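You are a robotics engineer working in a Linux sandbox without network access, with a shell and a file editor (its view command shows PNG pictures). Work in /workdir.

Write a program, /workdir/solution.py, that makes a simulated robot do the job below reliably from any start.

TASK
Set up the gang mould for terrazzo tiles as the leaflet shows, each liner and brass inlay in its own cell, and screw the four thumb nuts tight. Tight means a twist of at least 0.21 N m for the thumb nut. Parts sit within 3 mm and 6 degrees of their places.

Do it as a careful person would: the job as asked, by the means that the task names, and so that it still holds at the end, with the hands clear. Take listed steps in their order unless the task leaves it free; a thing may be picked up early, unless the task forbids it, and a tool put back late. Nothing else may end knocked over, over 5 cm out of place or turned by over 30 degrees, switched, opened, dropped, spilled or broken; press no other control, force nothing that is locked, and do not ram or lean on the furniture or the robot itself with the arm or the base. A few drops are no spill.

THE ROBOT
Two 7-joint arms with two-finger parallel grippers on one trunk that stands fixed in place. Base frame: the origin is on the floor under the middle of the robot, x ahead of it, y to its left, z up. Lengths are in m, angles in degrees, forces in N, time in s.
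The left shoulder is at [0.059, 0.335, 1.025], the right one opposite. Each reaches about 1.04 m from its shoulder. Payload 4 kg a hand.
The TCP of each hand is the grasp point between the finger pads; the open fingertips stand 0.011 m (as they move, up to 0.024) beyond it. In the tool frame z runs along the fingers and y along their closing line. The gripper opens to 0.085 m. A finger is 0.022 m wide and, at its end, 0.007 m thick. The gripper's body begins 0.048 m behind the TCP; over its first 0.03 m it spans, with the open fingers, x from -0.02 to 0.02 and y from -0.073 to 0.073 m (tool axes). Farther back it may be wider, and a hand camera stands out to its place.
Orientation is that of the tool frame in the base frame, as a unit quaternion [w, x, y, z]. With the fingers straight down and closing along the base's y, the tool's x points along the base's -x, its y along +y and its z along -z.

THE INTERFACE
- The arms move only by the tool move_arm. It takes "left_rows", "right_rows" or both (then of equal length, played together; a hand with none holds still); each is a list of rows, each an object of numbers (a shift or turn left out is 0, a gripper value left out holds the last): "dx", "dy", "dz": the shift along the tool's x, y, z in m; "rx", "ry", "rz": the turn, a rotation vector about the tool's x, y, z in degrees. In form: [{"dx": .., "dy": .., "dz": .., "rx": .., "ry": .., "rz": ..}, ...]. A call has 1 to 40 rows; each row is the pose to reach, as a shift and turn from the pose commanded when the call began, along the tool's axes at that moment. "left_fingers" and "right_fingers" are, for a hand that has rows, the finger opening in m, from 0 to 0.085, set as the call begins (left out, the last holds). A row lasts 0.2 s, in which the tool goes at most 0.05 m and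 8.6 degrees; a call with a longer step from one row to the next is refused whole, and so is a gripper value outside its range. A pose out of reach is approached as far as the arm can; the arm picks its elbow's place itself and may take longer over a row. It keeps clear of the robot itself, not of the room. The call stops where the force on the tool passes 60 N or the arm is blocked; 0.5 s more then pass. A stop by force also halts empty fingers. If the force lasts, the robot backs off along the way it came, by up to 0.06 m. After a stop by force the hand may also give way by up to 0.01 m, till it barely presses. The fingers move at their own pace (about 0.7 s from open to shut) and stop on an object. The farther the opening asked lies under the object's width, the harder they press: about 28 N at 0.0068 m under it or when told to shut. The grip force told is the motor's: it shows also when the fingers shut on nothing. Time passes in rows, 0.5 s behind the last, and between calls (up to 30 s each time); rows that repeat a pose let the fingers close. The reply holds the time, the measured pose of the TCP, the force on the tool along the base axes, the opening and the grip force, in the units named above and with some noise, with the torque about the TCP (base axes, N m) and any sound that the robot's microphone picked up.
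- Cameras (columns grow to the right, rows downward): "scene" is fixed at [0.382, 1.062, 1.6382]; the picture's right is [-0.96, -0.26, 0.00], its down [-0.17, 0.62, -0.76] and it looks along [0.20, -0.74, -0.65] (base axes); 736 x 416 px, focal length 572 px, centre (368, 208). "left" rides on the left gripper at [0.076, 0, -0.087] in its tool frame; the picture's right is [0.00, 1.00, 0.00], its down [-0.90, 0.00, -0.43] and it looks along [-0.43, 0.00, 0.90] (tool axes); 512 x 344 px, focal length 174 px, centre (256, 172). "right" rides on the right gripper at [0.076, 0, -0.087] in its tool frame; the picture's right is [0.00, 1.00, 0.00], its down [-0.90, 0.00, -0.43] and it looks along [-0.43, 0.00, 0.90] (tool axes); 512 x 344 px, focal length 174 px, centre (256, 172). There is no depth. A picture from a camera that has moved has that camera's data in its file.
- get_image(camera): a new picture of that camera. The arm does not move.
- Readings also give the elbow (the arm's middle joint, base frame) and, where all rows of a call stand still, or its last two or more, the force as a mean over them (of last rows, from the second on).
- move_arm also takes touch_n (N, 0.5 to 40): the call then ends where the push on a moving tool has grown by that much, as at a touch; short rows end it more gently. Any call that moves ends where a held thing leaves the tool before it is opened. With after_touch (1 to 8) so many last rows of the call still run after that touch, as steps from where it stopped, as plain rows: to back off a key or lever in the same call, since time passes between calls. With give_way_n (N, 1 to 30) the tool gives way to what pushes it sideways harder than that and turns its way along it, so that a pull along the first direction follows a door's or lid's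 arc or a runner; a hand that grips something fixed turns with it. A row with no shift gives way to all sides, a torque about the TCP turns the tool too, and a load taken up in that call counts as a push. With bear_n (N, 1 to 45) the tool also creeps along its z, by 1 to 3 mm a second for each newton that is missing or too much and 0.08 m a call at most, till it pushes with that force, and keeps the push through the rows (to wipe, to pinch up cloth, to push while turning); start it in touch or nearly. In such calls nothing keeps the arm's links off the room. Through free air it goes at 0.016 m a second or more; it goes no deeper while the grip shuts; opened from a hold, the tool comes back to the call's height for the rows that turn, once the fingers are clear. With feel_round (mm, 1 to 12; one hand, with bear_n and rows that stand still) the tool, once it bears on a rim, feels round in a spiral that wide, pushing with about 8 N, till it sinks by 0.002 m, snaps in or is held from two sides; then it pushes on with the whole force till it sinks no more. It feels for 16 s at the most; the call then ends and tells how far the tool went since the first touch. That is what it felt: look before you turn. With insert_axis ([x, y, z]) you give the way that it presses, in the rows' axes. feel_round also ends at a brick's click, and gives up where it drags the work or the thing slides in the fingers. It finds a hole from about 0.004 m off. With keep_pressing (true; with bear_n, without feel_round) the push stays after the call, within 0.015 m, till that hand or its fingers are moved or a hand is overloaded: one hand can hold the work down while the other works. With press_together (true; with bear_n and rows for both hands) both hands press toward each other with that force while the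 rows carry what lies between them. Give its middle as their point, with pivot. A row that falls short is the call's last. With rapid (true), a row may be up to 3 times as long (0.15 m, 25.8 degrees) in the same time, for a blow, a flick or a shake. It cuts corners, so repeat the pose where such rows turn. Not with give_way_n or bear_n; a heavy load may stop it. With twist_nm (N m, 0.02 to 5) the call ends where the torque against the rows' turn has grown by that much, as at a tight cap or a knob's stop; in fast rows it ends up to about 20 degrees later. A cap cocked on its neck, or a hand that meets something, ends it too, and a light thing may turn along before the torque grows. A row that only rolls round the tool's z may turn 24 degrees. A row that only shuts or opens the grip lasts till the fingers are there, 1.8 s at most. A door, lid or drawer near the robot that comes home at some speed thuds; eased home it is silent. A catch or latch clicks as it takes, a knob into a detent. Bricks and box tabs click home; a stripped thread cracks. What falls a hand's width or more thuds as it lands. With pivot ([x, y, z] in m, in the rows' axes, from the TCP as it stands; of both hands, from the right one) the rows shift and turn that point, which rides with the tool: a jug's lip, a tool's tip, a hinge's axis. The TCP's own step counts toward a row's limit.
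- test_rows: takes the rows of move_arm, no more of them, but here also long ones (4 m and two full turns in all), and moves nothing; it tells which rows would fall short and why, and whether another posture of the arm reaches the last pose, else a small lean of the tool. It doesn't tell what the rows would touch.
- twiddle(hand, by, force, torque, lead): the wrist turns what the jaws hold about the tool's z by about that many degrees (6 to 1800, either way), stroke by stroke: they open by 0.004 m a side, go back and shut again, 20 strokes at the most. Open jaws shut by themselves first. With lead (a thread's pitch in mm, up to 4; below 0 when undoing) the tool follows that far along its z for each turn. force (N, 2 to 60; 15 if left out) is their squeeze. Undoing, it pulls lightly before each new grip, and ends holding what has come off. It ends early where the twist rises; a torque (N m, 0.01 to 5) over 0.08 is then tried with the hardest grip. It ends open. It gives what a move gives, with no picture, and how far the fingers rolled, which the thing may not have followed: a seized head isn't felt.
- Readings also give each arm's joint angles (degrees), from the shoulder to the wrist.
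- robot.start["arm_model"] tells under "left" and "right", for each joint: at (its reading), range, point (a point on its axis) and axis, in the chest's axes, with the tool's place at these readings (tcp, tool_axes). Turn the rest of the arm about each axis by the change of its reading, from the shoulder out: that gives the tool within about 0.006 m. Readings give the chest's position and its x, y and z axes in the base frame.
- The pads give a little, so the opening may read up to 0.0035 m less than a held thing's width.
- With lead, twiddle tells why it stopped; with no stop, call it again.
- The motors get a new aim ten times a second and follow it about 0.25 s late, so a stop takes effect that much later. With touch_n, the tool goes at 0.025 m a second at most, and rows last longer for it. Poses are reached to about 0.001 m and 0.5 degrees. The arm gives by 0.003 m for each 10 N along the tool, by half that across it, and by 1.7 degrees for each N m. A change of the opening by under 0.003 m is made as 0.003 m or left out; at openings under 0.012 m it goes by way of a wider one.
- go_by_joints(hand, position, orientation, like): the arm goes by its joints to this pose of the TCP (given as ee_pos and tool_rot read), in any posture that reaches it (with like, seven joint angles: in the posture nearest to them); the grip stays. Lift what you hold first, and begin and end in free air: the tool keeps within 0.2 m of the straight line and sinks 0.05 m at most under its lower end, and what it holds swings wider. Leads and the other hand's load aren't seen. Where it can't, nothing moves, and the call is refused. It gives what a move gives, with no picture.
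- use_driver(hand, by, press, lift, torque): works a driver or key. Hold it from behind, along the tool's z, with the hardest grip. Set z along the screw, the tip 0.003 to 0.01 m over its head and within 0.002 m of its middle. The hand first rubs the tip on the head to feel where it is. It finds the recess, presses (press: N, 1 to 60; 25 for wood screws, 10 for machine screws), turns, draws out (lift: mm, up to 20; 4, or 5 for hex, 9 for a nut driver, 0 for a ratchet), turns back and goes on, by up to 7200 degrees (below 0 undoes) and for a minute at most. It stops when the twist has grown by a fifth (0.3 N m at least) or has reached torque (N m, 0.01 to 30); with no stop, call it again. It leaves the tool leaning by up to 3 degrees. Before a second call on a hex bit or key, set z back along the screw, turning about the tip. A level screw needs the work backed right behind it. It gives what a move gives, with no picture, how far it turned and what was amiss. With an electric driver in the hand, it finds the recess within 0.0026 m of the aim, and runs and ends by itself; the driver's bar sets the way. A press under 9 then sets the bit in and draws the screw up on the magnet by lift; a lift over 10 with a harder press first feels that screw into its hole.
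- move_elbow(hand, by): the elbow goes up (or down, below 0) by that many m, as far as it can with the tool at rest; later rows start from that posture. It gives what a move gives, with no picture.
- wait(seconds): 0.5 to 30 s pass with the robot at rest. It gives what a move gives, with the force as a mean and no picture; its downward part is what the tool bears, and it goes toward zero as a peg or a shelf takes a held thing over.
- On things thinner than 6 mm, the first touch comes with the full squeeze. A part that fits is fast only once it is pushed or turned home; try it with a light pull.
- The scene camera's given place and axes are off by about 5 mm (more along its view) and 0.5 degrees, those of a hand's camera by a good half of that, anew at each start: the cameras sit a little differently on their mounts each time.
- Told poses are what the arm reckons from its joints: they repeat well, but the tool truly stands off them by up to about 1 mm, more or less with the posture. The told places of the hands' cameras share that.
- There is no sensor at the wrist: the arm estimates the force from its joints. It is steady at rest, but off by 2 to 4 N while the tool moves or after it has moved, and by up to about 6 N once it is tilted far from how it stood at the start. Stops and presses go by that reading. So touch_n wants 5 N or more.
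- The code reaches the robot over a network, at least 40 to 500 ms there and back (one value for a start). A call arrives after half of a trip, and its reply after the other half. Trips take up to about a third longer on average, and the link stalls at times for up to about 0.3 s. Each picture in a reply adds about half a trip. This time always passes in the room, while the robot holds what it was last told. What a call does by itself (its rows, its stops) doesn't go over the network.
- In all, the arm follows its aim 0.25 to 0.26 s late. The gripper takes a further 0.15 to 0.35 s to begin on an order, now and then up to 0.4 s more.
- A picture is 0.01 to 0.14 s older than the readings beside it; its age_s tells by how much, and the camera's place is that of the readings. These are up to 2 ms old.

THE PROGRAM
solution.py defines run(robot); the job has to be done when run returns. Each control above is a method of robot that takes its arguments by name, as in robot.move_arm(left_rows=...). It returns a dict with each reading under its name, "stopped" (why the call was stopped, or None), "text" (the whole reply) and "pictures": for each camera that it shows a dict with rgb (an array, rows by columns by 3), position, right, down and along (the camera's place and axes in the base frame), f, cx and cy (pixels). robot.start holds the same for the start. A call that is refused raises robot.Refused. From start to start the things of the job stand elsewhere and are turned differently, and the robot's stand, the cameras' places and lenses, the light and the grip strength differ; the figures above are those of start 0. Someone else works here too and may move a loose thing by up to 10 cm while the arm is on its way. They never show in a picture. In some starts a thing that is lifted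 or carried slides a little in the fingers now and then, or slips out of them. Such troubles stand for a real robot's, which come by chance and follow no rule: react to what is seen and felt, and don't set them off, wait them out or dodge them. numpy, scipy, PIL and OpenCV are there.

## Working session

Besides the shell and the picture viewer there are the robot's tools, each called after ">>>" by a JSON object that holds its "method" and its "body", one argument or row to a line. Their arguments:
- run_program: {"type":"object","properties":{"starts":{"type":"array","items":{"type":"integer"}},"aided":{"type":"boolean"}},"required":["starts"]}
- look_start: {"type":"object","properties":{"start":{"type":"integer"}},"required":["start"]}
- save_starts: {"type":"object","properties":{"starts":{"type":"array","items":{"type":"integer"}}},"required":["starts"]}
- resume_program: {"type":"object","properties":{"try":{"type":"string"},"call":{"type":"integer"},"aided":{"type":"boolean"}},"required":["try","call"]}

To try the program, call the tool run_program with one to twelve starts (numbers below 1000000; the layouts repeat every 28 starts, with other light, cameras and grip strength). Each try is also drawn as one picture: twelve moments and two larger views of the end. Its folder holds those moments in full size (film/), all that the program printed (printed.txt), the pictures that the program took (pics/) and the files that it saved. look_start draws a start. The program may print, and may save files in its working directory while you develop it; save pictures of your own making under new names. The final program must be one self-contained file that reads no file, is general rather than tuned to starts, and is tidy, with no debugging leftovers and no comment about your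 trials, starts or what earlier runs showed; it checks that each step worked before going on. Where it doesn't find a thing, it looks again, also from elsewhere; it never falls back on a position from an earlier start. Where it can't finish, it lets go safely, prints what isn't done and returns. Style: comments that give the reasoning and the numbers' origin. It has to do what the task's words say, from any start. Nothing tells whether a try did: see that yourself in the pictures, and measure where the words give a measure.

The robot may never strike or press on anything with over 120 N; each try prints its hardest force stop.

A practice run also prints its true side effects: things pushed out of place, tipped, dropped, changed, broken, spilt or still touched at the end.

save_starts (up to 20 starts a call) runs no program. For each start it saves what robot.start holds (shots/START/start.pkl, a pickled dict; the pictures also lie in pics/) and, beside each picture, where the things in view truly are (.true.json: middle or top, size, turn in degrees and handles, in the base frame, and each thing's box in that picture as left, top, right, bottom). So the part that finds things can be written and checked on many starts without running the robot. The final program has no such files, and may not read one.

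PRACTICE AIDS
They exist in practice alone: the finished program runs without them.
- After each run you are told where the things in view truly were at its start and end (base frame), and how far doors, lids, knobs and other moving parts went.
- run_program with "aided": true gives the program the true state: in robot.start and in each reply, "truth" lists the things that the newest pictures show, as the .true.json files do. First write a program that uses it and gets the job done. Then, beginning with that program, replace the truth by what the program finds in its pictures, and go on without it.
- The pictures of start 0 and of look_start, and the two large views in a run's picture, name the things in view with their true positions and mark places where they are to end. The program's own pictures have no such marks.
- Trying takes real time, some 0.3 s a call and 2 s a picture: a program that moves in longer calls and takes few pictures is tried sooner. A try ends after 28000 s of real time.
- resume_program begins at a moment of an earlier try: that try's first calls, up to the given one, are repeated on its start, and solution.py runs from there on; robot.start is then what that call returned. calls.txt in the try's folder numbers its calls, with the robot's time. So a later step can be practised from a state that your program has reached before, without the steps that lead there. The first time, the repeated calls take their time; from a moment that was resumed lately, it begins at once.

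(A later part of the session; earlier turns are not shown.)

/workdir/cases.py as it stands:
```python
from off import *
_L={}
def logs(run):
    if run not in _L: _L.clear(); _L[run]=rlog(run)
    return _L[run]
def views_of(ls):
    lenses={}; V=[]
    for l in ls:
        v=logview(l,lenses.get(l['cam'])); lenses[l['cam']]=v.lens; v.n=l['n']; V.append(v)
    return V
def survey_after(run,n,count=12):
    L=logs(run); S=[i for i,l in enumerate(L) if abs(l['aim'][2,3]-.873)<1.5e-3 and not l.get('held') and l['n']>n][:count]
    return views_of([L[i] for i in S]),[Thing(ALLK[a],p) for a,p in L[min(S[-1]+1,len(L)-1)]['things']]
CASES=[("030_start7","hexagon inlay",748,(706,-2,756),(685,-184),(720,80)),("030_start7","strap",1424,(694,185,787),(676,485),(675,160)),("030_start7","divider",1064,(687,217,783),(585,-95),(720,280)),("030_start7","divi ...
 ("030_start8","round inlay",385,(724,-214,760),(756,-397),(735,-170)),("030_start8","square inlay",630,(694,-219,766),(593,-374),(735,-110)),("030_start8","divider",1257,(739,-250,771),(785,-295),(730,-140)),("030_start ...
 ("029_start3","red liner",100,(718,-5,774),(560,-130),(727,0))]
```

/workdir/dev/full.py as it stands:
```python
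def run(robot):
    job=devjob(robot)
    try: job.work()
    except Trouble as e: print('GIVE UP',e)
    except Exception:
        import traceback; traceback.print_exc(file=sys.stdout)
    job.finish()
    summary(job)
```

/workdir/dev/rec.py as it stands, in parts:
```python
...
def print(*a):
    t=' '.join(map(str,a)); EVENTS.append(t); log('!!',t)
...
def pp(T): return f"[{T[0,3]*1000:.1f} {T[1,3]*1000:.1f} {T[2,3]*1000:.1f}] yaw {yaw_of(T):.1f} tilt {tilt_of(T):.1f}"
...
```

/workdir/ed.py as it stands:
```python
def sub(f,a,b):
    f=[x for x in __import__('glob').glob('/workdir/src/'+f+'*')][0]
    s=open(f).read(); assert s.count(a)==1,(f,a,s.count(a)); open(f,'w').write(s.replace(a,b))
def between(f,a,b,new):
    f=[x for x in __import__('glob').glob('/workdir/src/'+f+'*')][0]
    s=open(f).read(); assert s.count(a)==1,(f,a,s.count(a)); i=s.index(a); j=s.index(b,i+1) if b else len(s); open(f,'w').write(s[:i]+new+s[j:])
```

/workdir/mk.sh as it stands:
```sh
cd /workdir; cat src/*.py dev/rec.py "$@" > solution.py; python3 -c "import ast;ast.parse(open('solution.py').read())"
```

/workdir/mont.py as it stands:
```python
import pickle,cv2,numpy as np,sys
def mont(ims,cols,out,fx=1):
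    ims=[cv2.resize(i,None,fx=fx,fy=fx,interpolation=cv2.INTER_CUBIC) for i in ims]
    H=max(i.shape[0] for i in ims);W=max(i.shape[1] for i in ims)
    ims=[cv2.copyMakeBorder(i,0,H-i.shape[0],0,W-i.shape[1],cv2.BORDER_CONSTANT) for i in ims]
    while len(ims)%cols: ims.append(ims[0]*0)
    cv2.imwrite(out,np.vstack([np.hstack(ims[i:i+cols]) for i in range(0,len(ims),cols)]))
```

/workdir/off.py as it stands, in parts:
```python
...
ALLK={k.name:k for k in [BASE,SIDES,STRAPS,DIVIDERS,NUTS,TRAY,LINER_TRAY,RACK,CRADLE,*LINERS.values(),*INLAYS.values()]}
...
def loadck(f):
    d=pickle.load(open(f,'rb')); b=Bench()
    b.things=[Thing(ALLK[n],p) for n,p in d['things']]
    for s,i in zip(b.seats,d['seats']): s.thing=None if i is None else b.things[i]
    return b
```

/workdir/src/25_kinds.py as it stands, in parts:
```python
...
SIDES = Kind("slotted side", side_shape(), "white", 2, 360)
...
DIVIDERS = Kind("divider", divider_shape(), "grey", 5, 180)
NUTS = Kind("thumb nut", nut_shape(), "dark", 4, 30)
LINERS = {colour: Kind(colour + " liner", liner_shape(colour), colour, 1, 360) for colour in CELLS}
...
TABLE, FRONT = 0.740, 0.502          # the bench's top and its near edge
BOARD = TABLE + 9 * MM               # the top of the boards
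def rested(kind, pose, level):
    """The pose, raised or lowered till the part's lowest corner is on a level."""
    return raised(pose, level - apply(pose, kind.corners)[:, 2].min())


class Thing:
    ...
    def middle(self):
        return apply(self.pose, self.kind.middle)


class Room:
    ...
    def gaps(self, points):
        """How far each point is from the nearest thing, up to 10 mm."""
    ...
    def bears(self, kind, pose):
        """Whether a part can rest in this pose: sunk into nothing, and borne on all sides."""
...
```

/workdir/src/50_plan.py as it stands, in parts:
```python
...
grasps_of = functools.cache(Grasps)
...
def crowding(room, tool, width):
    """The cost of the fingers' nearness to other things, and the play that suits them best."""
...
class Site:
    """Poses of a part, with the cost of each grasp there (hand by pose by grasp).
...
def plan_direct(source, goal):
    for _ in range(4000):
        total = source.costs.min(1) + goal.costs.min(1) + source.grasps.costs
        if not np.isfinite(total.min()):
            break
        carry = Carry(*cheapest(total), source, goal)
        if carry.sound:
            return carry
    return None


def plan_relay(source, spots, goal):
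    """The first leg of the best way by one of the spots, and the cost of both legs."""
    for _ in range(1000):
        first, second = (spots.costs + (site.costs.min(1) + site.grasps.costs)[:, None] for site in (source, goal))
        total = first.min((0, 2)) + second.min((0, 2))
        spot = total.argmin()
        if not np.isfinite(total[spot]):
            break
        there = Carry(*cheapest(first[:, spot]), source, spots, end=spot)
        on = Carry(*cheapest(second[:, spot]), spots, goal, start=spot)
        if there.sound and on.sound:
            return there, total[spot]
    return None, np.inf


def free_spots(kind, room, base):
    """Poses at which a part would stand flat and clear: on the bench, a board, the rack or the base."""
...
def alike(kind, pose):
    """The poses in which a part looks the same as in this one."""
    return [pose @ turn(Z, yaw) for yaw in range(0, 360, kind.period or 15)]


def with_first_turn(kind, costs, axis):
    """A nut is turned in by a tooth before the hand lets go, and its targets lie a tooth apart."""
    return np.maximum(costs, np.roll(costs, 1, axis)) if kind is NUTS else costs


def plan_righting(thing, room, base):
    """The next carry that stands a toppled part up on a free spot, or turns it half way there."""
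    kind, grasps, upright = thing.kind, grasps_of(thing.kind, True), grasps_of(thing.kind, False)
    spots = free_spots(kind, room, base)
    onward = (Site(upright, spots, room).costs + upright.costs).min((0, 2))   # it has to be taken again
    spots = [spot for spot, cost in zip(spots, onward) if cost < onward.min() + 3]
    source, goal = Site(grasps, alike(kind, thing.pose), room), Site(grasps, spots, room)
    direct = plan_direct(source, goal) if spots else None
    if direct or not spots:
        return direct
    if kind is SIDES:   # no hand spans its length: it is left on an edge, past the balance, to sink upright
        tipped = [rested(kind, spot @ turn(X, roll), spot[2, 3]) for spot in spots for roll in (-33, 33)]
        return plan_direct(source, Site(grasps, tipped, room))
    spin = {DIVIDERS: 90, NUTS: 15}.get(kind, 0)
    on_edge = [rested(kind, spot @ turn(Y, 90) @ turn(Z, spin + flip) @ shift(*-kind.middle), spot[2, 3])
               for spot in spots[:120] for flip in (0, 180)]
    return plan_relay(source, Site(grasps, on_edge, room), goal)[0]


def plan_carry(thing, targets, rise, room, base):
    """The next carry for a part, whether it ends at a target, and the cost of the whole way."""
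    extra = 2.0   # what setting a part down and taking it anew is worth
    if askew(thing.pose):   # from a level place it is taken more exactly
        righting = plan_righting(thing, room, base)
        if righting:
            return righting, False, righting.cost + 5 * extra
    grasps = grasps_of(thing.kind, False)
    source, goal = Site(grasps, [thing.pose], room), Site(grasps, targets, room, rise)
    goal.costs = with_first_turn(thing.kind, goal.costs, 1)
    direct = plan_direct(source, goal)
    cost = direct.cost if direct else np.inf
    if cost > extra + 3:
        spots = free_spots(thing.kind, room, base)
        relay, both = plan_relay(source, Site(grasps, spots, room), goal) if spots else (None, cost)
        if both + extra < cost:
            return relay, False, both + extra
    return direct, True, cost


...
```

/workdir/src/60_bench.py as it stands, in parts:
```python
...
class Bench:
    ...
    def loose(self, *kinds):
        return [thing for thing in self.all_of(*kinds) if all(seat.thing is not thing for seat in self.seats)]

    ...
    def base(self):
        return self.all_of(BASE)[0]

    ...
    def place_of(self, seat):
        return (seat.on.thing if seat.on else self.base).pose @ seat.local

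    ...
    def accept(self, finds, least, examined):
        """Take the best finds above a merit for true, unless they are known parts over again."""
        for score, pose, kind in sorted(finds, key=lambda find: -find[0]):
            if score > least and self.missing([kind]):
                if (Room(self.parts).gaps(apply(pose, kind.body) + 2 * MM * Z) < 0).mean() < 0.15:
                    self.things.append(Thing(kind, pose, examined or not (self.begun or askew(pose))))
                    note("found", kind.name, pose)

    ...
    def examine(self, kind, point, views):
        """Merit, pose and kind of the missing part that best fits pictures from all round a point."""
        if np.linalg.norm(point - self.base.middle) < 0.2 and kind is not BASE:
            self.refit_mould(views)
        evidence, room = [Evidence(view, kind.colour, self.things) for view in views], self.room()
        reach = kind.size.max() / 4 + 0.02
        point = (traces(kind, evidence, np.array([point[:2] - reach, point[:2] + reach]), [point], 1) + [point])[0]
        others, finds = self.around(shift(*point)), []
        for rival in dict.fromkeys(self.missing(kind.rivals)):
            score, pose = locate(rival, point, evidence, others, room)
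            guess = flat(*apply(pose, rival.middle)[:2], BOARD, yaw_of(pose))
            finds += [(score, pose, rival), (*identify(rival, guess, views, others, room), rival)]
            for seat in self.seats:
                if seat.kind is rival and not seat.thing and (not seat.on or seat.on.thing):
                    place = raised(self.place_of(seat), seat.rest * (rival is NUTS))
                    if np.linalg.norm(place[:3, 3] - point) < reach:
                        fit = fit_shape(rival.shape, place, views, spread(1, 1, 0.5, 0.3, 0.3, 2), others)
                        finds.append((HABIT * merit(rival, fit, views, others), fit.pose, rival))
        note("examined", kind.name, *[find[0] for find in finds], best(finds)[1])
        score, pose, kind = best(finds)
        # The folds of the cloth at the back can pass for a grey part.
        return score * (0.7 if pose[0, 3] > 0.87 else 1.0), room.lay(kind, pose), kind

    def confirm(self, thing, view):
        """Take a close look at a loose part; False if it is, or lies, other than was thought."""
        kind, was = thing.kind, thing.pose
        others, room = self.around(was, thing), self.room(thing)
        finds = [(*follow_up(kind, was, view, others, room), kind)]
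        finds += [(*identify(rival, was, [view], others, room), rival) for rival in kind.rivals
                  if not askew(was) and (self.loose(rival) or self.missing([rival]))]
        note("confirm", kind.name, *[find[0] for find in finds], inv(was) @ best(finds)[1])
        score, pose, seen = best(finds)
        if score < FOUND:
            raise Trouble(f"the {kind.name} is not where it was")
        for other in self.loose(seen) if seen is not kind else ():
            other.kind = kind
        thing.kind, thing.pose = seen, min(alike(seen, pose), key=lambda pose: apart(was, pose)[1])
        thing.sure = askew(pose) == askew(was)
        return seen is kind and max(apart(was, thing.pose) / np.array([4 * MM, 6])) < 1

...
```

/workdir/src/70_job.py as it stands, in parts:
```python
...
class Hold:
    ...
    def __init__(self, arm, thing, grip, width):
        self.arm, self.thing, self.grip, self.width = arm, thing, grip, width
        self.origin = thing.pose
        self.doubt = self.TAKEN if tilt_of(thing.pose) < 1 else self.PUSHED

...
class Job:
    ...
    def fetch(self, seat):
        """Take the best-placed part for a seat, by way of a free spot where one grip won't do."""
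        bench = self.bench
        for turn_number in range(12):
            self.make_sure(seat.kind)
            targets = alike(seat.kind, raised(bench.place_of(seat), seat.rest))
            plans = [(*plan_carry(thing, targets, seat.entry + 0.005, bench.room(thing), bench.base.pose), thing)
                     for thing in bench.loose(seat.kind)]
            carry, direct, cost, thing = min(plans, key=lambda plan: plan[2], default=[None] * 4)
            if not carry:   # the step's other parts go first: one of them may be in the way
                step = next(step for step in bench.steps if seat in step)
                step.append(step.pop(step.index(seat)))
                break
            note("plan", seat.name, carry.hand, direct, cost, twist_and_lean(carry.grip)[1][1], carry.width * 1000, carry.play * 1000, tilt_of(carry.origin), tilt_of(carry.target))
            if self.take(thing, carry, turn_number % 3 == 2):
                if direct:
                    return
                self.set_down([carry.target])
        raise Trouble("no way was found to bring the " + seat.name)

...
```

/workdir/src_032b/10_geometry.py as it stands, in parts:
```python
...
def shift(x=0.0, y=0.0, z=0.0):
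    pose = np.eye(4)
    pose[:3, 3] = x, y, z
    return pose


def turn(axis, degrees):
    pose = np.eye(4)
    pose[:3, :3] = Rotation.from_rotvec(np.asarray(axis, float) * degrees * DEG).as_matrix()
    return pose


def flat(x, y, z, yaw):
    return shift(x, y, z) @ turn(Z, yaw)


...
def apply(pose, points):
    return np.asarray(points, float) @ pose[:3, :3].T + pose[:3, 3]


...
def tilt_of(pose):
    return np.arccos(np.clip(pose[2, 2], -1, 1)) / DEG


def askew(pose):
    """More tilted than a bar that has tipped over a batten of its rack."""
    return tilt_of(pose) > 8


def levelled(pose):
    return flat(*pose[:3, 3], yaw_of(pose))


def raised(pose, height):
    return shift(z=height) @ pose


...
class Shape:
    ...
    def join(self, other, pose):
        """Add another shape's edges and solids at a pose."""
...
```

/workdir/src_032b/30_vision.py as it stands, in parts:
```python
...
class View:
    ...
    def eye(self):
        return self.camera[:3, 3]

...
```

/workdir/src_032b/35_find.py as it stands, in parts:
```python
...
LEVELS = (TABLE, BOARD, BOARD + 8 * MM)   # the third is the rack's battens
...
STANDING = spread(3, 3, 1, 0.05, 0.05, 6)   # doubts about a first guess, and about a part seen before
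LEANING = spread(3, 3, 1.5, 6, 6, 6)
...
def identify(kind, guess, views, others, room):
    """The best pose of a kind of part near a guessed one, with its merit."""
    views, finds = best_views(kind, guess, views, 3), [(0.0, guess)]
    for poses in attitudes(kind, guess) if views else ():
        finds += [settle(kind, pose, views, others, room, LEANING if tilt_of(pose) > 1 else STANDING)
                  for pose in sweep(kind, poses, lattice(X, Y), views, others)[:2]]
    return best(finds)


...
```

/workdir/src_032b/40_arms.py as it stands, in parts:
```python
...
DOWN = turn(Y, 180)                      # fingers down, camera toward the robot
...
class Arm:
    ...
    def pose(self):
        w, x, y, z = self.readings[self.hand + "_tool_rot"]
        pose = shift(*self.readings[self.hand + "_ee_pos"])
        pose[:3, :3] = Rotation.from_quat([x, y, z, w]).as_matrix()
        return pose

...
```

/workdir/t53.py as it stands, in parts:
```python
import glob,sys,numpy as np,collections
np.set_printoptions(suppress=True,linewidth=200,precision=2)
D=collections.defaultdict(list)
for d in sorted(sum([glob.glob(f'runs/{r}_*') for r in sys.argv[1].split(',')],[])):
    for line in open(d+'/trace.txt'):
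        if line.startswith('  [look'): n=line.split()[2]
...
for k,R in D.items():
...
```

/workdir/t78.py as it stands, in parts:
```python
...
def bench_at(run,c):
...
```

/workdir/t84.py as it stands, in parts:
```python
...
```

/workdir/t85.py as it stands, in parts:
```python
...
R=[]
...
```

```bash
cd /workdir && cat > p15.py <<'EOF'
from ed import *
between('50','''def plan_righting''','''    direct = plan_direct(source, goal)
    cost =''','''def plan_righting(thing, seat, spots, room):
    """The next carry that stands a toppled part up on a free spot, or turns it half way there."""
    kind, grasps = thing.kind, grasps_of(thing.kind, True)
    # The part has to be taken from the spot again, if possible straight to the seat.
    again = Site(seat.grasps, spots, room).costs + seat.grasps.costs
    onward = (again + np.minimum(seat.costs.min(1), 10)[:, None]).min((0, 2))[:, None]
    source, goal = Site(grasps, alike(kind, thing.pose), room), Site(grasps, spots, room)
    goal.costs += onward
    direct = plan_direct(source, goal)
    if direct:
        return direct
    if kind is SIDES:   # no hand spans its length: it is left on an edge, past the balance, to sink upright
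        tipped = [rested(kind, spot @ turn(X, roll), spot[2, 3]) for spot in spots for roll in (-33, 33)]
        goal = Site(grasps, tipped, room)
        goal.costs += onward.repeat(2, 0)
        return plan_direct(source, goal)
    spin = {DIVIDERS: 90, NUTS: 15}.get(kind, 0)
    on_edge = [rested(kind, spot @ turn(Y, 90) @ turn(Z, spin + flip) @ shift(*-kind.middle), spot[2, 3])
               for spot in spots[:120] for flip in (0, 180)]
    return plan_relay(source, Site(grasps, on_edge, room), goal)[0]


def plan_carry(thing, targets, rise, room, base):
    """The next carry for a part, whether it ends at a target, and the cost of the whole way."""
    extra = 2.0   # what setting a part down and taking it anew is worth
    grasps = grasps_of(thing.kind, False)
    source, goal = Site(grasps, [thing.pose], room), Site(grasps, targets, room, rise)
    goal.costs = with_first_turn(thing.kind, goal.costs, 1)
    if askew(thing.pose):   # from a level place it is taken more exactly
        righting = plan_righting(thing, goal, free_spots(thing.kind, room, base), room)
        if righting:
            return righting, False, righting.cost + 5 * extra
''')
sub('50','''        total = source.costs.min(1) + goal.costs.min(1) + source.grasps.costs
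''','''        total = source.costs.min(1) + goal.costs.min(1, initial=np.inf) + source.grasps.costs
''')
sub('50','''        total = first.min((0, 2)) + second.min((0, 2))
        spot = total.argmin()
        if not np.isfinite(total[spot]):
            break
''','''        total = first.min((0, 2)) + second.min((0, 2))
        if not np.isfinite(total).any():
            break
        spot = total.argmin()
''')
sub('50','''(spots.costs + (site.costs.min(1) + site.grasps.costs)[:, None] for site in (source, goal))''','''(spots.costs + (site.costs.min(1, initial=np.inf) + site.grasps.costs)[:, None]
                         for site in (source, goal))''')
sub('50','''        spots = free_spots(thing.kind, room, base)
        relay, both = plan_relay(source, Site(grasps, spots, room), goal) if spots else (None, cost)
''','''        relay, both = plan_relay(source, Site(grasps, free_spots(thing.kind, room, base), room), goal)
''')
EOF
python3 p15.py; python3 t84.py 032_start48:150:slotted_side 032_start48:100:slotted_side; cat > t71.py <<'EOF'
from off import *
import time
# plans for random toppled poses
rng=np.random.default_rng(int(sys.argv[2]))
b=loadck(sys.argv[1])
cases={'divider':[turn(X,90),turn(X,-90)],'thumb nut':[turn(X,180),turn(Y,90)@turn(Z,15)],'red liner':[turn(X,180)],'green liner':[turn(X,180),np.eye(4)],'square inlay':[turn(Y,90)],'hexagon inlay':[turn(Y,90)],'round inlay':[turn(Y,90)],'slotted side':[turn(X,90),turn(X,-90),np.eye(4)],'strap':[np.eye(4)]}
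for name,atts in cases.items():
    k=ALLK[name]; out=[]; seat=next((s for s in b.seats if s.kind is k and not s.thing),None)
    if not seat or len(sys.argv)>4 and name not in sys.argv[4:]: continue
    place=(b.base.pose@seat.on.local if seat.on else b.base.pose)@seat.local
    for rep in range(int(sys.argv[3])):
        room=b.room(b.loose(k)[0])
        for _ in range(5000):
            att=atts[rng.integers(len(atts))]
            p=shift(rng.uniform(.55,.82),rng.uniform(-.4,.2)+.25*(k.size[0]>.1))@turn(Z,rng.uniform(0,360))@att@shift(*-k.middle)
            p=rested(k,p,[TABLE,BOARD,TABLE+.011,LEVELS[2]][rng.integers(4)])
            if room.bears(k,p) and abs(room.gaps(apply(p,k.skin)).min())<1e-4: break
        t=Thing(k,p); t0=time.time(); s='(%.2f %.2f %.0f)'%(*t.middle[:2],tilt_of(p))
        for leg in range(5):
            c,direct,cost=plan_carry(t,alike(k,raised(place,seat.rest)),seat.entry+.005,room,b.base.pose)
            if not c: s+=' NONE'; break
            s+=f" {c.hand[0]}{tilt_of(c.origin@c.grip@DOWN):.0f}>{tilt_of(c.target@c.grip@DOWN):.0f}/{c.cost:.0f}"
            t.pose=c.target
            if k is SIDES and askew(t.pose): t.pose=levelled(t.pose); t.pose[2,3]=apply(c.target,k.corners)[:,2].min()
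            if direct: break
        out.append(s+' %.0fs'%(time.time()-t0))
    print(name,' | '.join(out),flush=True)
EOF
python3 t71.py runs/032_start43/ck_base.pkl 1 6
```

```text
slotted_side [749.90 95.58 766.18] yaw -85.24 tilt 90.00
 laid [749.90 95.58 766.10] yaw -85.24 tilt 90.00
   left False 25.0 w 28.0 play 0.006 [733.62 122.32 792.00] yaw 94.76 tilt 0.00 -> [631.70 339.26 791.07] yaw -176.79 tilt 57.00 | [660.44 326.75 765.22] yaw 3.21 tilt 33.00 3.7
   left False 16.1 w 30.2 play 0.006 [661.60 326.82 793.59] yaw -176.79 tilt 5.00 -> [724.84 71.11 787.59] yaw -86.79 tilt 5.00 | [724.91 69.96 751.00] yaw 93.21 tilt 0.00 3.6
   left True 9.5 w 30.2 play 0.0016 [725.27 63.51 788.25] yaw 93.21 tilt 40.00 -> [785.18 66.86 788.25] yaw 93.21 tilt 40.00 | [784.82 73.31 751.00] yaw 93.21 tilt 0.00 3.5
slotted_side [659.01 332.77 757.00] yaw -4.74 tilt 0.00
 laid [659.01 332.77 757.00] yaw -4.74 tilt 0.00
  NONE 3.0 26
slotted_side [749.89 95.62 766.18] yaw -85.28 tilt 90.00
 laid [749.89 95.62 766.10] yaw -85.28 tilt 90.00
   left False 14.6 w 28.0 play 0.006 [736.96 82.07 793.54] yaw -85.28 tilt 10.00 -> [698.68 80.87 785.91] yaw 98.46 tilt 57.56 | [714.71 69.26 759.22] yaw 93.02 tilt 33.00 3.2
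   left True 2.6 w 30.2 play 0.006 [714.41 74.89 782.05] yaw 93.02 tilt 30.00 -> [784.31 78.58 782.05] yaw 93.02 tilt 30.00 | [784.61 72.95 751.00] yaw 93.02 tilt 0.00 0.0
divider (0.76 -0.03 90) r10>10/3 r25>65/5 l0>0/1 5s | (0.78 -0.04 90) r15>15/2 r25>65/5 l0>0/1 3s | (0.80 0.10 90) l45>45/6 l0>0/0 1s | (0.64 0.01 90) r0>0/1 r25>65/5 l0>0/1 4s | (0.78 0.04 90) NONE 3s | (0.80 0.01 90) NONE 2s
thumb nut (0.78 -0.33 90) r35>55/8 l0>0/1 3s | (0.76 -0.38 180) r25>65/6 l65>25/6 l0>0/1 6s | (0.68 -0.32 180) r25>65/6 l65>25/6 l0>0/1 7s | (0.65 0.07 180) r45>45/5 l65>25/6 l0>0/1 7s | (0.73 -0.04 90) r5>5/1 r50>40/5 l0>0/1 6s | (0.74 -0.31 180) r25>65/6 l65>25/6 l0>0/1 7s
red liner (0.57 -0.02 180) l40>50/3 l65>25/5 l0>0/1 9s | (0.56 0.08 180) r40>50/3 r55>35/5 l0>0/1 7s | (0.81 0.06 180) r40>50/4 r55>35/5 l0>0/1 7s | (0.70 0.13 180) r40>50/4 r55>35/5 l0>0/1 7s | (0.61 -0.29 180) r25>65/4 r55>35/5 l0>0/1 7s | (0.74 -0.27 180) r40>50/4 r55>35/5 l0>0/1 7s
green liner (0.76 0.20 180) NONE 5s | (0.71 -0.02 180) r40>50/4 l50>40/6 l5>5/1 5s | (0.60 -0.35 180) r40>50/4 l50>40/6 l5>5/1 5s | (0.63 0.04 180) r40>50/4 l50>40/6 l5>5/1 5s | (0.80 0.07 0) l15>15/2 l5>5/1 1s | (0.65 -0.09 0) l5>5/1 0s
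square inlay (0.76 0.10 90) l65>25/6 l5>5/1 2s | (0.75 -0.37 90) r0>0/0 r50>40/4 l5>5/1 6s | (0.61 0.03 90) r50>40/4 l5>5/1 2s | (0.62 -0.37 90) r50>40/4 l5>5/1 2s | (0.82 -0.04 90) r65>25/5 l5>5/1 2s | (0.69 -0.29 90) r45>45/6 l5>5/1 2s
hexagon inlay (0.74 0.09 90) NONE 6s | (0.81 0.01 90) r45>45/5 r10>10/1 2s | (0.71 0.07 90) l0>0/1 l50>40/5 r10>10/1 7s | (0.81 -0.22 90) NONE 4s | (0.68 -0.28 90) r45>45/5 r10>10/1 2s | (0.76 -0.12 90) r10>10/1 l65>25/5 r10>10/1 7s
round inlay (0.81 0.11 90) l16>5/1 l50>40/4 l0>0/0 15s | (0.61 -0.28 90) l45>45/5 l0>0/0 7s | (0.71 0.04 90) l40>50/5 l0>0/0 8s | (0.75 -0.40 90) r45>45/4 l0>0/0 8s | (0.71 0.09 90) l0>0/1 l50>40/4 l0>0/0 15s | (0.81 0.13 90) l65>25/5 l0>0/0 6s
slotted side (0.67 0.05 90) r10>58/12 l0>0/1 l35>35/3 6s | (0.81 0.20 90) l20>59/6 l35>35/3 3s | (0.77 0.14 90) l10>58/14 l5>5/1 l35>35/3 6s | (0.77 0.04 0) r30>30/2 l35>35/3 3s | (0.82 0.21 90) l20>59/5 l35>35/3 3s | (0.78 0.09 90) l10>58/5 l35>35/3 3s
strap (0.72 -0.00 0) r15>15/2 l35>35/5 3s | (0.76 0.14 0) r30>30/4 l35>35/5 3s | (0.77 -0.00 0) NONE 3s | (0.55 -0.03 0) NONE 3s | (0.80 0.44 0) NONE 3s | (0.74 0.07 0) l35>35/5 0s
```

```bash
cd /workdir && bash mk.sh dev/full.py && cp -r src src_035b
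```

```text
(no output)
```

>>> {"method": "run_program", "body": {
  "starts": [48,99,100,107,112,113,114,115],
  "aided": true
}}

```text
start 48: the program ran to its end; ended at 2201 s after 948 calls; force stops 0; side effects: none; picture: runs/036_start48/film.png
truly, at the start (base frame, m): gang mould base middle [0.746, 0.066, 0.767], turned -91.0 degrees; slotted side middle [0.672, 0.263, 0.771], turned 174.0 degrees; clamp strap middle [0.669, 0.447, 0.761], turned -5.0 degrees; slotted side middle [0.659, 0.333, 0.771], turned -5.0 degrees; clamp strap middle [0.664, 0.39, 0.761], turned -5.0 degrees; divider middle [0.585, -0.195, 0.77], turned -90.0 degrees; divider middle [0.635, -0.195, 0.77], turned -90.0 degrees; divider middle [0.685, -0.195, 0.77], turned -90.0 degrees; divider middle [0.735, -0.195, 0.77], turned -90.0 degrees; divider middle [0.785, -0.195, 0.77], turned -90.0 degrees; round inlay middle [0.759, -0.298, 0.758], turned -97.0 degrees; red liner middle [0.594, -0.005, 0.756], turned -90.0 degrees; square inlay middle [0.532, -0.219, 0.755], turned -7.0 degrees; blue liner middle [0.566, 0.159, 0.756], turned 103.0 degrees; green liner middle [0.594, -0.083, 0.755], turned -90.0 degrees; hexagon inlay middle [0.584, -0.28, 0.758], turned -83.0 degrees
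truly, at the end (base frame, m): gang mould base middle [0.734, 0.07, 0.767], turned -87.0 degrees; slotted side middle [0.784, 0.074, 0.765], turned 93.0 degrees; clamp strap middle [0.684, 0.067, 0.783], turned -87.0 degrees; slotted side middle [0.684, 0.067, 0.765], turned -87.0 degrees; clamp strap middle [0.783, 0.074, 0.783], turned -87.0 degrees; divider middle [0.729, 0.186, 0.772], turned -176.0 degrees; divider middle [0.732, 0.128, 0.772], turned -177.0 degrees; divider middle [0.739, 0.013, 0.772], turned 4.0 degrees; divider middle [0.734, 0.07, 0.772], turned -177.0 degrees; divider middle [0.741, -0.045, 0.772], turned 4.0 degrees; round inlay middle [0.722, 0.157, 0.769], turned -3.0 degrees; red liner middle [0.73, 0.157, 0.758], turned -87.0 degrees; square inlay middle [0.725, 0.099, 0.769], turned 4.0 degrees; blue liner middle [0.733, 0.1, 0.758], turned -87.0 degrees; green liner middle [0.736, 0.041, 0.757], turned -87.0 degrees; hexagon inlay middle [0.732, -0.016, 0.769], turned -27.0 degrees
seats 20 tight 4 calls 948 cpu 123
872 s: stopped in row 4 (right hand): the held thing left the tool; the commanded pose is now the measured one

start 99: the program ran to its end; ended at 2266 s after 909 calls; force stops 0; side effects: none; picture: runs/036_start99/film.png
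truly, at the start (base frame, m): gang mould base middle [0.744, 0.046, 0.767], turned -92.0 degrees; slotted side middle [0.7, 0.265, 0.771], turned 0.0 degrees; clamp strap middle [0.701, 0.437, 0.761], turned 0.0 degrees; slotted side middle [0.7, 0.322, 0.771], turned 0.0 degrees; clamp strap middle [0.701, 0.38, 0.761], turned 0.0 degrees; divider middle [0.585, -0.195, 0.77], turned -90.0 degrees; divider middle [0.635, -0.195, 0.77], turned -90.0 degrees; divider middle [0.685, -0.195, 0.77], turned -90.0 degrees; divider middle [0.735, -0.195, 0.77], turned -90.0 degrees; divider middle [0.785, -0.195, 0.77], turned -90.0 degrees; round inlay middle [0.837, -0.296, 0.755], turned 74.0 degrees; red liner middle [0.552, 0.006, 0.756], turned -49.0 degrees; square inlay middle [0.528, -0.234, 0.754], turned -24.0 degrees; blue liner middle [0.556, 0.167, 0.756], turned 178.0 degrees; green liner middle [0.594, -0.088, 0.755], turned -88.0 degrees; hexagon inlay middle [0.556, -0.313, 0.758], turned 78.0 degrees
truly, at the end (base frame, m): gang mould base middle [0.738, 0.061, 0.767], turned -87.0 degrees; slotted side middle [0.688, 0.059, 0.765], turned -87.0 degrees; clamp strap middle [0.688, 0.059, 0.783], turned -87.0 degrees; slotted side middle [0.788, 0.064, 0.765], turned 93.0 degrees; clamp strap middle [0.788, 0.064, 0.783], turned -87.0 degrees; divider middle [0.733, 0.177, 0.772], turned -177.0 degrees; divider middle [0.736, 0.119, 0.772], turned -177.0 degrees; divider middle [0.741, 0.003, 0.772], turned 3.0 degrees; divider middle [0.738, 0.061, 0.772], turned -177.0 degrees; divider middle [0.743, -0.054, 0.772], turned 3.0 degrees; round inlay middle [0.726, 0.148, 0.769], turned 100.0 degrees; red liner middle [0.734, 0.148, 0.758], turned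 -87.0 degrees; square inlay middle [0.729, 0.09, 0.769], turned 3.0 degrees; blue liner middle [0.737, 0.091, 0.758], turned -88.0 degrees; green liner middle [0.74, 0.032, 0.757], turned -87.0 degrees; hexagon inlay middle [0.735, -0.026, 0.769], turned 153.0 degrees
seats 20 tight 4 calls 909 cpu 119

start 100: the program ran to its end; ended at 1880 s after 861 calls; force stops 0; side effects: none; picture: runs/036_start100/film.png
truly, at the start (base frame, m): gang mould base middle [0.745, -0.055, 0.767], turned -90.0 degrees; slotted side middle [0.716, 0.164, 0.771], turned 3.0 degrees; clamp strap middle [0.708, 0.335, 0.761], turned 3.0 degrees; slotted side middle [0.713, 0.221, 0.771], turned 3.0 degrees; clamp strap middle [0.711, 0.278, 0.761], turned 3.0 degrees; divider middle [0.585, -0.295, 0.77], turned -90.0 degrees; divider middle [0.635, -0.295, 0.77], turned -90.0 degrees; divider middle [0.685, -0.295, 0.77], turned -90.0 degrees; divider middle [0.735, -0.295, 0.77], turned -90.0 degrees; divider middle [0.785, -0.295, 0.77], turned -90.0 degrees; round inlay middle [0.765, -0.384, 0.758], turned -90.0 degrees; red liner middle [0.59, -0.094, 0.756], turned -90.0 degrees; square inlay middle [0.867, -0.398, 0.749], turned -141.0 degrees; blue liner middle [0.56, 0.063, 0.756], turned -103.0 degrees; green liner middle [0.554, -0.183, 0.755], turned -60.0 degrees; hexagon inlay middle [0.703, -0.383, 0.758], turned -69.0 degrees
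truly, at the end (base frame, m): gang mould base middle [0.734, -0.07, 0.767], turned -95.0 degrees; slotted side middle [0.785, -0.074, 0.765], turned 85.0 degrees; clamp strap middle [0.684, -0.065, 0.783], turned -94.0 degrees; slotted side middle [0.684, -0.066, 0.765], turned -95.0 degrees; clamp strap middle [0.785, -0.074, 0.783], turned -95.0 degrees; divider middle [0.744, 0.046, 0.772], turned 175.0 degrees; divider middle [0.736, -0.071, 0.772], turned -5.0 degrees; divider middle [0.731, -0.128, 0.772], turned -5.0 degrees; divider middle [0.74, -0.013, 0.772], turned -5.0 degrees; divider middle [0.726, -0.186, 0.772], turned -5.0 degrees; round inlay middle [0.733, 0.017, 0.769], turned -6.0 degrees; red liner middle [0.741, 0.017, 0.758], turned -94.0 degrees; square inlay middle [0.729, -0.041, 0.769], turned 175.0 degrees; blue liner middle [0.737, -0.041, 0.758], turned -95.0 degrees; green liner middle [0.732, -0.099, 0.757], turned -95.0 degrees; hexagon inlay middle [0.72, -0.156, 0.769], turned -35.0 degrees
seats 20 tight 4 calls 861 cpu 96
297 s: the hand did not get to the yellow liner

start 107: the program ran to its end; ended at 2192 s after 892 calls; force stops 0; side effects: none; picture: runs/036_start107/film.png
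truly, at the start (base frame, m): gang mould base middle [0.749, 0.145, 0.767], turned -90.0 degrees; slotted side middle [0.716, 0.362, 0.771], turned -2.0 degrees; clamp strap middle [0.722, 0.533, 0.761], turned -2.0 degrees; slotted side middle [0.718, 0.419, 0.771], turned -2.0 degrees; clamp strap middle [0.72, 0.476, 0.761], turned -2.0 degrees; divider middle [0.585, -0.095, 0.77], turned -90.0 degrees; divider middle [0.635, -0.095, 0.77], turned -90.0 degrees; divider middle [0.685, -0.095, 0.77], turned -90.0 degrees; divider middle [0.735, -0.095, 0.77], turned -90.0 degrees; divider middle [0.785, -0.095, 0.77], turned -90.0 degrees; round inlay middle [0.867, -0.182, 0.749], turned 5.0 degrees; red liner middle [0.59, 0.106, 0.756], turned -90.0 degrees; square inlay middle [0.565, -0.194, 0.758], turned 133.0 degrees; blue liner middle [0.59, 0.262, 0.756], turned -90.0 degrees; green liner middle [0.618, 0.016, 0.755], turned -151.0 degrees; hexagon inlay middle [0.532, -0.087, 0.754], turned 177.0 degrees
truly, at the end (base frame, m): gang mould base middle [0.724, 0.16, 0.767], turned -91.0 degrees; slotted side middle [0.774, 0.16, 0.765], turned 89.0 degrees; clamp strap middle [0.774, 0.16, 0.783], turned -91.0 degrees; slotted side middle [0.674, 0.161, 0.765], turned -91.0 degrees; clamp strap middle [0.674, 0.16, 0.783], turned 89.0 degrees; divider middle [0.726, 0.276, 0.772], turned -1.0 degrees; divider middle [0.726, 0.219, 0.772], turned -1.0 degrees; divider middle [0.725, 0.16, 0.772], turned 179.0 degrees; divider middle [0.723, 0.102, 0.772], turned 179.0 degrees; divider middle [0.723, 0.044, 0.772], turned -1.0 degrees; round inlay middle [0.717, 0.247, 0.769], turned 47.0 degrees; red liner middle [0.726, 0.247, 0.758], turned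 -91.0 degrees; square inlay middle [0.717, 0.189, 0.769], turned 179.0 degrees; blue liner middle [0.725, 0.189, 0.758], turned -91.0 degrees; green liner middle [0.724, 0.131, 0.757], turned -91.0 degrees; hexagon inlay middle [0.715, 0.074, 0.769], turned 149.0 degrees
seats 20 tight 4 calls 892 cpu 87

start 112: the program ran to its end; ended at 737 s after 353 calls; force stops 0; side effects: none; picture: runs/036_start112/film.png
truly, at the start (base frame, m): gang mould base middle [0.754, 0.025, 0.767], turned -89.0 degrees; slotted side middle [0.689, 0.262, 0.771], turned 2.0 degrees; clamp strap middle [0.684, 0.434, 0.761], turned 2.0 degrees; slotted side middle [0.688, 0.319, 0.771], turned 2.0 degrees; clamp strap middle [0.686, 0.377, 0.761], turned 2.0 degrees; divider middle [0.585, -0.195, 0.77], turned -90.0 degrees; divider middle [0.635, -0.195, 0.77], turned -90.0 degrees; divider middle [0.685, -0.195, 0.77], turned -90.0 degrees; divider middle [0.735, -0.195, 0.77], turned -90.0 degrees; divider middle [0.785, -0.195, 0.77], turned -90.0 degrees; round inlay middle [0.765, -0.284, 0.758], turned -90.0 degrees; red liner middle [0.531, -0.081, 0.755], turned 14.0 degrees; square inlay middle [0.536, -0.178, 0.755], turned -13.0 degrees; blue liner middle [0.574, 0.166, 0.756], turned -86.0 degrees; green liner middle [0.61, -0.07, 0.755], turned -14.0 degrees; hexagon inlay middle [0.814, -0.287, 0.758], turned -91.0 degrees
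truly, at the end (base frame, m): gang mould base middle [0.739, 0.042, 0.767], turned -85.0 degrees; slotted side middle [0.689, 0.038, 0.765], turned -85.0 degrees; clamp strap middle [0.684, 0.434, 0.761], turned 2.0 degrees; slotted side middle [0.789, 0.047, 0.765], turned 95.0 degrees; clamp strap middle [0.686, 0.377, 0.761], turned 2.0 degrees; divider middle [0.585, -0.195, 0.77], turned -90.0 degrees; divider middle [0.635, -0.195, 0.77], turned -90.0 degrees; divider middle [0.685, -0.195, 0.77], turned -90.0 degrees; divider middle [0.735, -0.195, 0.77], turned -90.0 degrees; divider middle [0.785, -0.195, 0.77], turned -90.0 degrees; round inlay middle [0.765, -0.284, 0.758], turned -90.0 degrees; red liner middle [0.732, 0.13, 0.758], turned -87.0 degrees; square inlay middle [0.536, -0.178, 0.755], turned -13.0 degrees; blue liner middle [0.737, 0.071, 0.758], turned -85.0 degrees; green liner middle [0.61, -0.07, 0.755], turned -14.0 degrees; hexagon inlay middle [0.814, -0.287, 0.758], turned -91.0 degrees
seats 5 tight 0 calls 353 cpu 135
305 s: no way was found to bring the green liner
508 s: no way was found to bring the green liner
544 s: no way was found to bring the green liner
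586 s: no way was found to bring the green liner
627 s: no way was found to bring the green liner
667 s: no way was found to bring the green liner
710 s: no way was found to bring the green liner
GIVE UP no way was found to bring the green liner

start 113: the program ran to its end; ended at 2166 s after 919 calls; force stops 0; side effects: none; picture: runs/036_start113/film.png
truly, at the start (base frame, m): gang mould base middle [0.745, 0.014, 0.767], turned -89.0 degrees; slotted side middle [0.685, 0.214, 0.771], turned 0.0 degrees; clamp strap middle [0.685, 0.386, 0.761], turned 0.0 degrees; slotted side middle [0.685, 0.271, 0.771], turned 0.0 degrees; clamp strap middle [0.685, 0.329, 0.761], turned 0.0 degrees; divider middle [0.585, -0.245, 0.77], turned -90.0 degrees; divider middle [0.635, -0.245, 0.77], turned -90.0 degrees; divider middle [0.685, -0.245, 0.77], turned -90.0 degrees; divider middle [0.735, -0.245, 0.77], turned -90.0 degrees; divider middle [0.785, -0.245, 0.77], turned -90.0 degrees; round inlay middle [0.566, -0.34, 0.758], turned -28.0 degrees; red liner middle [0.59, -0.044, 0.756], turned -90.0 degrees; square inlay middle [0.626, -0.333, 0.758], turned -78.0 degrees; blue liner middle [0.617, 0.1, 0.756], turned -19.0 degrees; green liner middle [0.602, -0.135, 0.755], turned 75.0 degrees; hexagon inlay middle [0.735, -0.349, 0.758], turned 159.0 degrees
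truly, at the end (base frame, m): gang mould base middle [0.733, -0.007, 0.767], turned -93.0 degrees; slotted side middle [0.683, -0.004, 0.765], turned -93.0 degrees; clamp strap middle [0.684, -0.004, 0.783], turned -94.0 degrees; slotted side middle [0.784, -0.01, 0.765], turned 87.0 degrees; clamp strap middle [0.784, -0.011, 0.783], turned 86.0 degrees; divider middle [0.741, 0.108, 0.772], turned -3.0 degrees; divider middle [0.731, -0.065, 0.772], turned -3.0 degrees; divider middle [0.736, 0.051, 0.772], turned -4.0 degrees; divider middle [0.733, -0.007, 0.772], turned -3.0 degrees; divider middle [0.727, -0.123, 0.772], turned -3.0 degrees; round inlay middle [0.731, 0.08, 0.769], turned -107.0 degrees; red liner middle [0.739, 0.08, 0.758], turned -93.0 degrees; square inlay middle [0.728, 0.022, 0.769], turned 177.0 degrees; blue liner middle [0.736, 0.021, 0.758], turned -93.0 degrees; green liner middle [0.732, -0.036, 0.757], turned -94.0 degrees; hexagon inlay middle [0.721, -0.094, 0.769], turned -94.0 degrees
seats 20 tight 4 calls 919 cpu 126

start 114: the program ran to its end; ended at 2089 s after 885 calls; force stops 0; side effects: none; picture: runs/036_start114/film.png
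truly, at the start (base frame, m): gang mould base middle [0.747, 0.001, 0.767], turned -95.0 degrees; slotted side middle [0.712, 0.209, 0.771], turned -1.0 degrees; clamp strap middle [0.715, 0.381, 0.761], turned -1.0 degrees; slotted side middle [0.713, 0.266, 0.771], turned -1.0 degrees; clamp strap middle [0.714, 0.324, 0.761], turned -1.0 degrees; divider middle [0.585, -0.245, 0.77], turned -90.0 degrees; divider middle [0.635, -0.245, 0.77], turned -90.0 degrees; divider middle [0.685, -0.245, 0.77], turned -90.0 degrees; divider middle [0.735, -0.245, 0.77], turned -90.0 degrees; divider middle [0.785, -0.245, 0.77], turned -90.0 degrees; round inlay middle [0.606, -0.329, 0.758], turned -143.0 degrees; red liner middle [0.568, -0.057, 0.756], turned 71.0 degrees; square inlay middle [0.536, -0.27, 0.755], turned 1.0 degrees; blue liner middle [0.572, 0.106, 0.756], turned -86.0 degrees; green liner middle [0.587, -0.128, 0.755], turned -86.0 degrees; hexagon inlay middle [0.685, -0.334, 0.758], turned -90.0 degrees
truly, at the end (base frame, m): gang mould base middle [0.715, 0.014, 0.767], turned -86.0 degrees; slotted side middle [0.664, 0.011, 0.765], turned -86.0 degrees; clamp strap middle [0.665, 0.01, 0.783], turned -86.0 degrees; slotted side middle [0.764, 0.018, 0.765], turned 94.0 degrees; clamp strap middle [0.764, 0.017, 0.783], turned -86.0 degrees; divider middle [0.715, 0.014, 0.772], turned 4.0 degrees; divider middle [0.708, 0.13, 0.772], turned 4.0 degrees; divider middle [0.719, -0.044, 0.772], turned 4.0 degrees; divider middle [0.711, 0.072, 0.772], turned -176.0 degrees; divider middle [0.723, -0.102, 0.772], turned 4.0 degrees; round inlay middle [0.701, 0.1, 0.769], turned 147.0 degrees; red liner middle [0.709, 0.101, 0.758], turned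 -85.0 degrees; square inlay middle [0.705, 0.041, 0.769], turned 4.0 degrees; blue liner middle [0.713, 0.042, 0.758], turned -86.0 degrees; green liner middle [0.717, -0.015, 0.757], turned -86.0 degrees; hexagon inlay middle [0.713, -0.074, 0.769], turned -26.0 degrees
seats 20 tight 4 calls 885 cpu 121
1112 s: the thumb nut is not where it was

start 115: the program ran to its end; ended at 2165 s after 866 calls; force stops 0; side effects: none; picture: runs/036_start115/film.png
truly, at the start (base frame, m): gang mould base middle [0.74, -0.057, 0.767], turned -92.0 degrees; slotted side middle [0.685, 0.164, 0.771], turned 0.0 degrees; clamp strap middle [0.685, 0.336, 0.761], turned 0.0 degrees; slotted side middle [0.685, 0.221, 0.771], turned 0.0 degrees; clamp strap middle [0.685, 0.279, 0.761], turned 0.0 degrees; divider middle [0.585, -0.295, 0.77], turned -90.0 degrees; divider middle [0.635, -0.295, 0.77], turned -90.0 degrees; divider middle [0.685, -0.295, 0.77], turned -90.0 degrees; divider middle [0.735, -0.295, 0.77], turned -90.0 degrees; divider middle [0.785, -0.295, 0.77], turned -90.0 degrees; round inlay middle [0.804, -0.414, 0.758], turned -140.0 degrees; red liner middle [0.588, -0.096, 0.756], turned -91.0 degrees; square inlay middle [0.605, -0.384, 0.758], turned -90.0 degrees; blue liner middle [0.55, 0.067, 0.756], turned 35.0 degrees; green liner middle [0.587, -0.174, 0.755], turned -91.0 degrees; hexagon inlay middle [0.531, -0.385, 0.755], turned 108.0 degrees
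truly, at the end (base frame, m): gang mould base middle [0.729, -0.082, 0.767], turned -95.0 degrees; slotted side middle [0.779, -0.086, 0.765], turned 85.0 degrees; clamp strap middle [0.679, -0.077, 0.783], turned -95.0 degrees; slotted side middle [0.679, -0.077, 0.765], turned -95.0 degrees; clamp strap middle [0.779, -0.087, 0.783], turned -95.0 degrees; divider middle [0.734, -0.023, 0.772], turned -5.0 degrees; divider middle [0.729, -0.082, 0.772], turned -5.0 degrees; divider middle [0.724, -0.139, 0.772], turned -5.0 degrees; divider middle [0.738, 0.034, 0.772], turned -5.0 degrees; divider middle [0.719, -0.197, 0.772], turned -5.0 degrees; round inlay middle [0.729, 0.006, 0.769], turned -128.0 degrees; red liner middle [0.737, 0.005, 0.758], turned -95.0 degrees; square inlay middle [0.723, -0.052, 0.769], turned -94.0 degrees; blue liner middle [0.731, -0.052, 0.758], turned -96.0 degrees; green liner middle [0.727, -0.111, 0.757], turned -95.0 degrees; hexagon inlay middle [0.714, -0.168, 0.769], turned 85.0 degrees
seats 20 tight 4 calls 866 cpu 109
```

```bash
cd /workdir; sed -i 's/pose\[0, 3\] > 0.87 else/pose[0, 3] > 0.885 else/' src/60_bench.py; grep 'found\|gone\|slide\|examined' runs/036_start112/trace.txt | head -40 | grep 'green\|red\|slide\|base'; python3 t78.py 036_start112:30 036_start112:150 036_start112:340; cp v/a.png v/b.png; python3 t84.py 036_start112:340:green_liner
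```

```text
  found base [753.1 25.2 740.0] yaw -89.0 tilt 0.0
  found red liner [534.2 -80.7 746.8] yaw 13.4 tilt 13.1
  found green liner [609.5 -69.5 743.4] yaw -14.0 tilt 7.9
  examined red liner 0.41 0.38 [533.1 -80.7 747.1] yaw 13.8 tilt 13.7
  found red liner [533.1 -80.7 747.0] yaw 13.8 tilt 13.7
  slide [753.1 25.2 740.0] yaw -89.0 tilt 0.0 [737.1 49.2 740.0] yaw -83.0 tilt 0.0
!! 305 s: no way was found to bring the green liner
!! 508 s: no way was found to bring the green liner
!! 544 s: no way was found to bring the green liner
!! 586 s: no way was found to bring the green liner
!! 627 s: no way was found to bring the green liner
!! 667 s: no way was found to bring the green liner
!! 710 s: no way was found to bring the green liner
!! GIVE UP no way was found to bring the green liner
green_liner [608.89 -69.39 743.36] yaw -13.43 tilt 7.95
 laid [608.89 -69.39 745.08] yaw -13.43 tilt 7.95
  NONE 5.9 192
```

View /workdir/v/b.png

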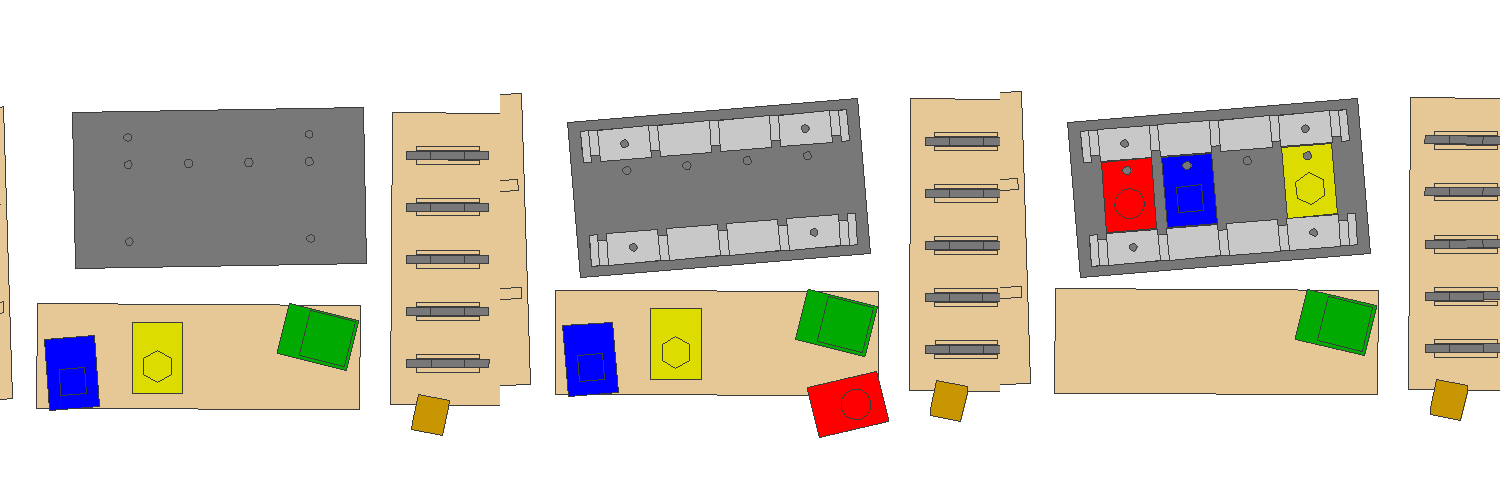

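```bash
cd /workdir && cat > p16.py <<'EOF'
from ed import *
sub('10','''def askew(pose):''','''def upright(pose):
    return tilt_of(pose) < 1


def askew(pose):''')
sub('60','''examined or not (self.begun or askew(pose))''','''examined or upright(pose) and not self.begun''')
sub('60','''thing.sure = askew(pose) == askew(was)''','''thing.sure = upright(pose) == upright(was)''')
sub('70','''self.TAKEN if tilt_of(thing.pose) < 1 else''','''self.TAKEN if upright(thing.pose) else''')
sub('35','''LEANING if tilt_of(pose) > 1 else STANDING''','''STANDING if upright(pose) else LEANING''')
sub('70','''            if not carry:   # the step's other parts go first: one of them may be in the way
''','''            if not carry:   # it may lie other than it seems, or another part of this step is in the way
                for thing in bench.loose(seat.kind):
                    thing.sure = False
''')
EOF
python3 p16.py; grep -n 'upright' src/*.py | grep -v '#\|"""'; cat > t89.py <<'EOF'
from t78 import *
b=bench_at('036_start112',340); k=LINERS['green']; t=b.loose(k)[0]; t.pose=flat(.610,-.070,BOARD,-14); room=b.room(t)
seat=next(s for s in b.seats if s.kind is k)
for leg in range(3):
    c,direct,cost=plan_carry(t,alike(k,b.place_of(seat)),seat.entry+.005,room,b.base.pose)
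    print(c.hand,direct,cost,c.width,c.play,pp(c.target@c.grip@DOWN)); t.pose=c.target
    if direct: print(crowding(room,c.target@c.grip,c.width)); break
EOF
python3 t89.py; python3 t53.py 036_start48 036_start99 036_start100 036_start107 036_start113 036_start114 036_start115 2>&1 | tail -20;  python3 t85.py 036
```

```text
src/10_geometry.py:70:def upright(pose):
src/35_find.py:182:        finds += [settle(kind, pose, views, others, room, STANDING if upright(pose) else LEANING)
src/50_plan.py:57:    of an upright hand. A lean above zero puts the camera on the upper side. Leaning
src/60_bench.py:96:                    self.things.append(Thing(kind, pose, examined or upright(pose) and not self.begun))
src/60_bench.py:173:        thing.sure = upright(pose) == upright(was)
src/70_job.py:57:        self.doubt = self.TAKEN if upright(thing.pose) else self.PUSHED
right True 2.7154183851792237 0.048299999999999996 0.006 [727.10 12.57 775.34] yaw -175.31 tilt 10.00
(np.float64(1.6530612244898326), 0.0016)
-20 -4 1 mean z -6.40 depth median -3.80  sd 0.00
-4 -2 3 mean z -2.38 depth median 0.50  sd 1.97
-2 -1 6 mean z -1.69 depth median -1.00  sd 0.99
-0.5 0 67 mean z -0.13 depth median 0.30  sd 1.15
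0 0.5 42 mean z 0.08 depth median 0.45  sd 0.90
036_start100 divider 2 -0.0 8.4 dow
036_start100 strap, pin side 0.1 4.8 dow
036_start107 round inlay -6.4 -3.8 dow
036_start107 strap, pin side -0.2 -1.4 dow
036_start107 strap, plain side -0.2 4.3 dow
036_start112 red liner -0.1 -2.4 set
036_start113 divider 2 0.0 4.2 dow
036_start113 divider 5 -2.4 3.3 dow
036_start113 strap, pin side -3.0 4.6 dow
036_start113 strap, plain side -2.6 2.7 dow
036_start48 slotted side, plain side -2.3 0.5 dow
036_start99 round inlay 0.1 -2.8 set
036_start99 divider 1 -2.5 -1.5 dow
036_start99 strap, plain side 0.0 5.2 dow
```

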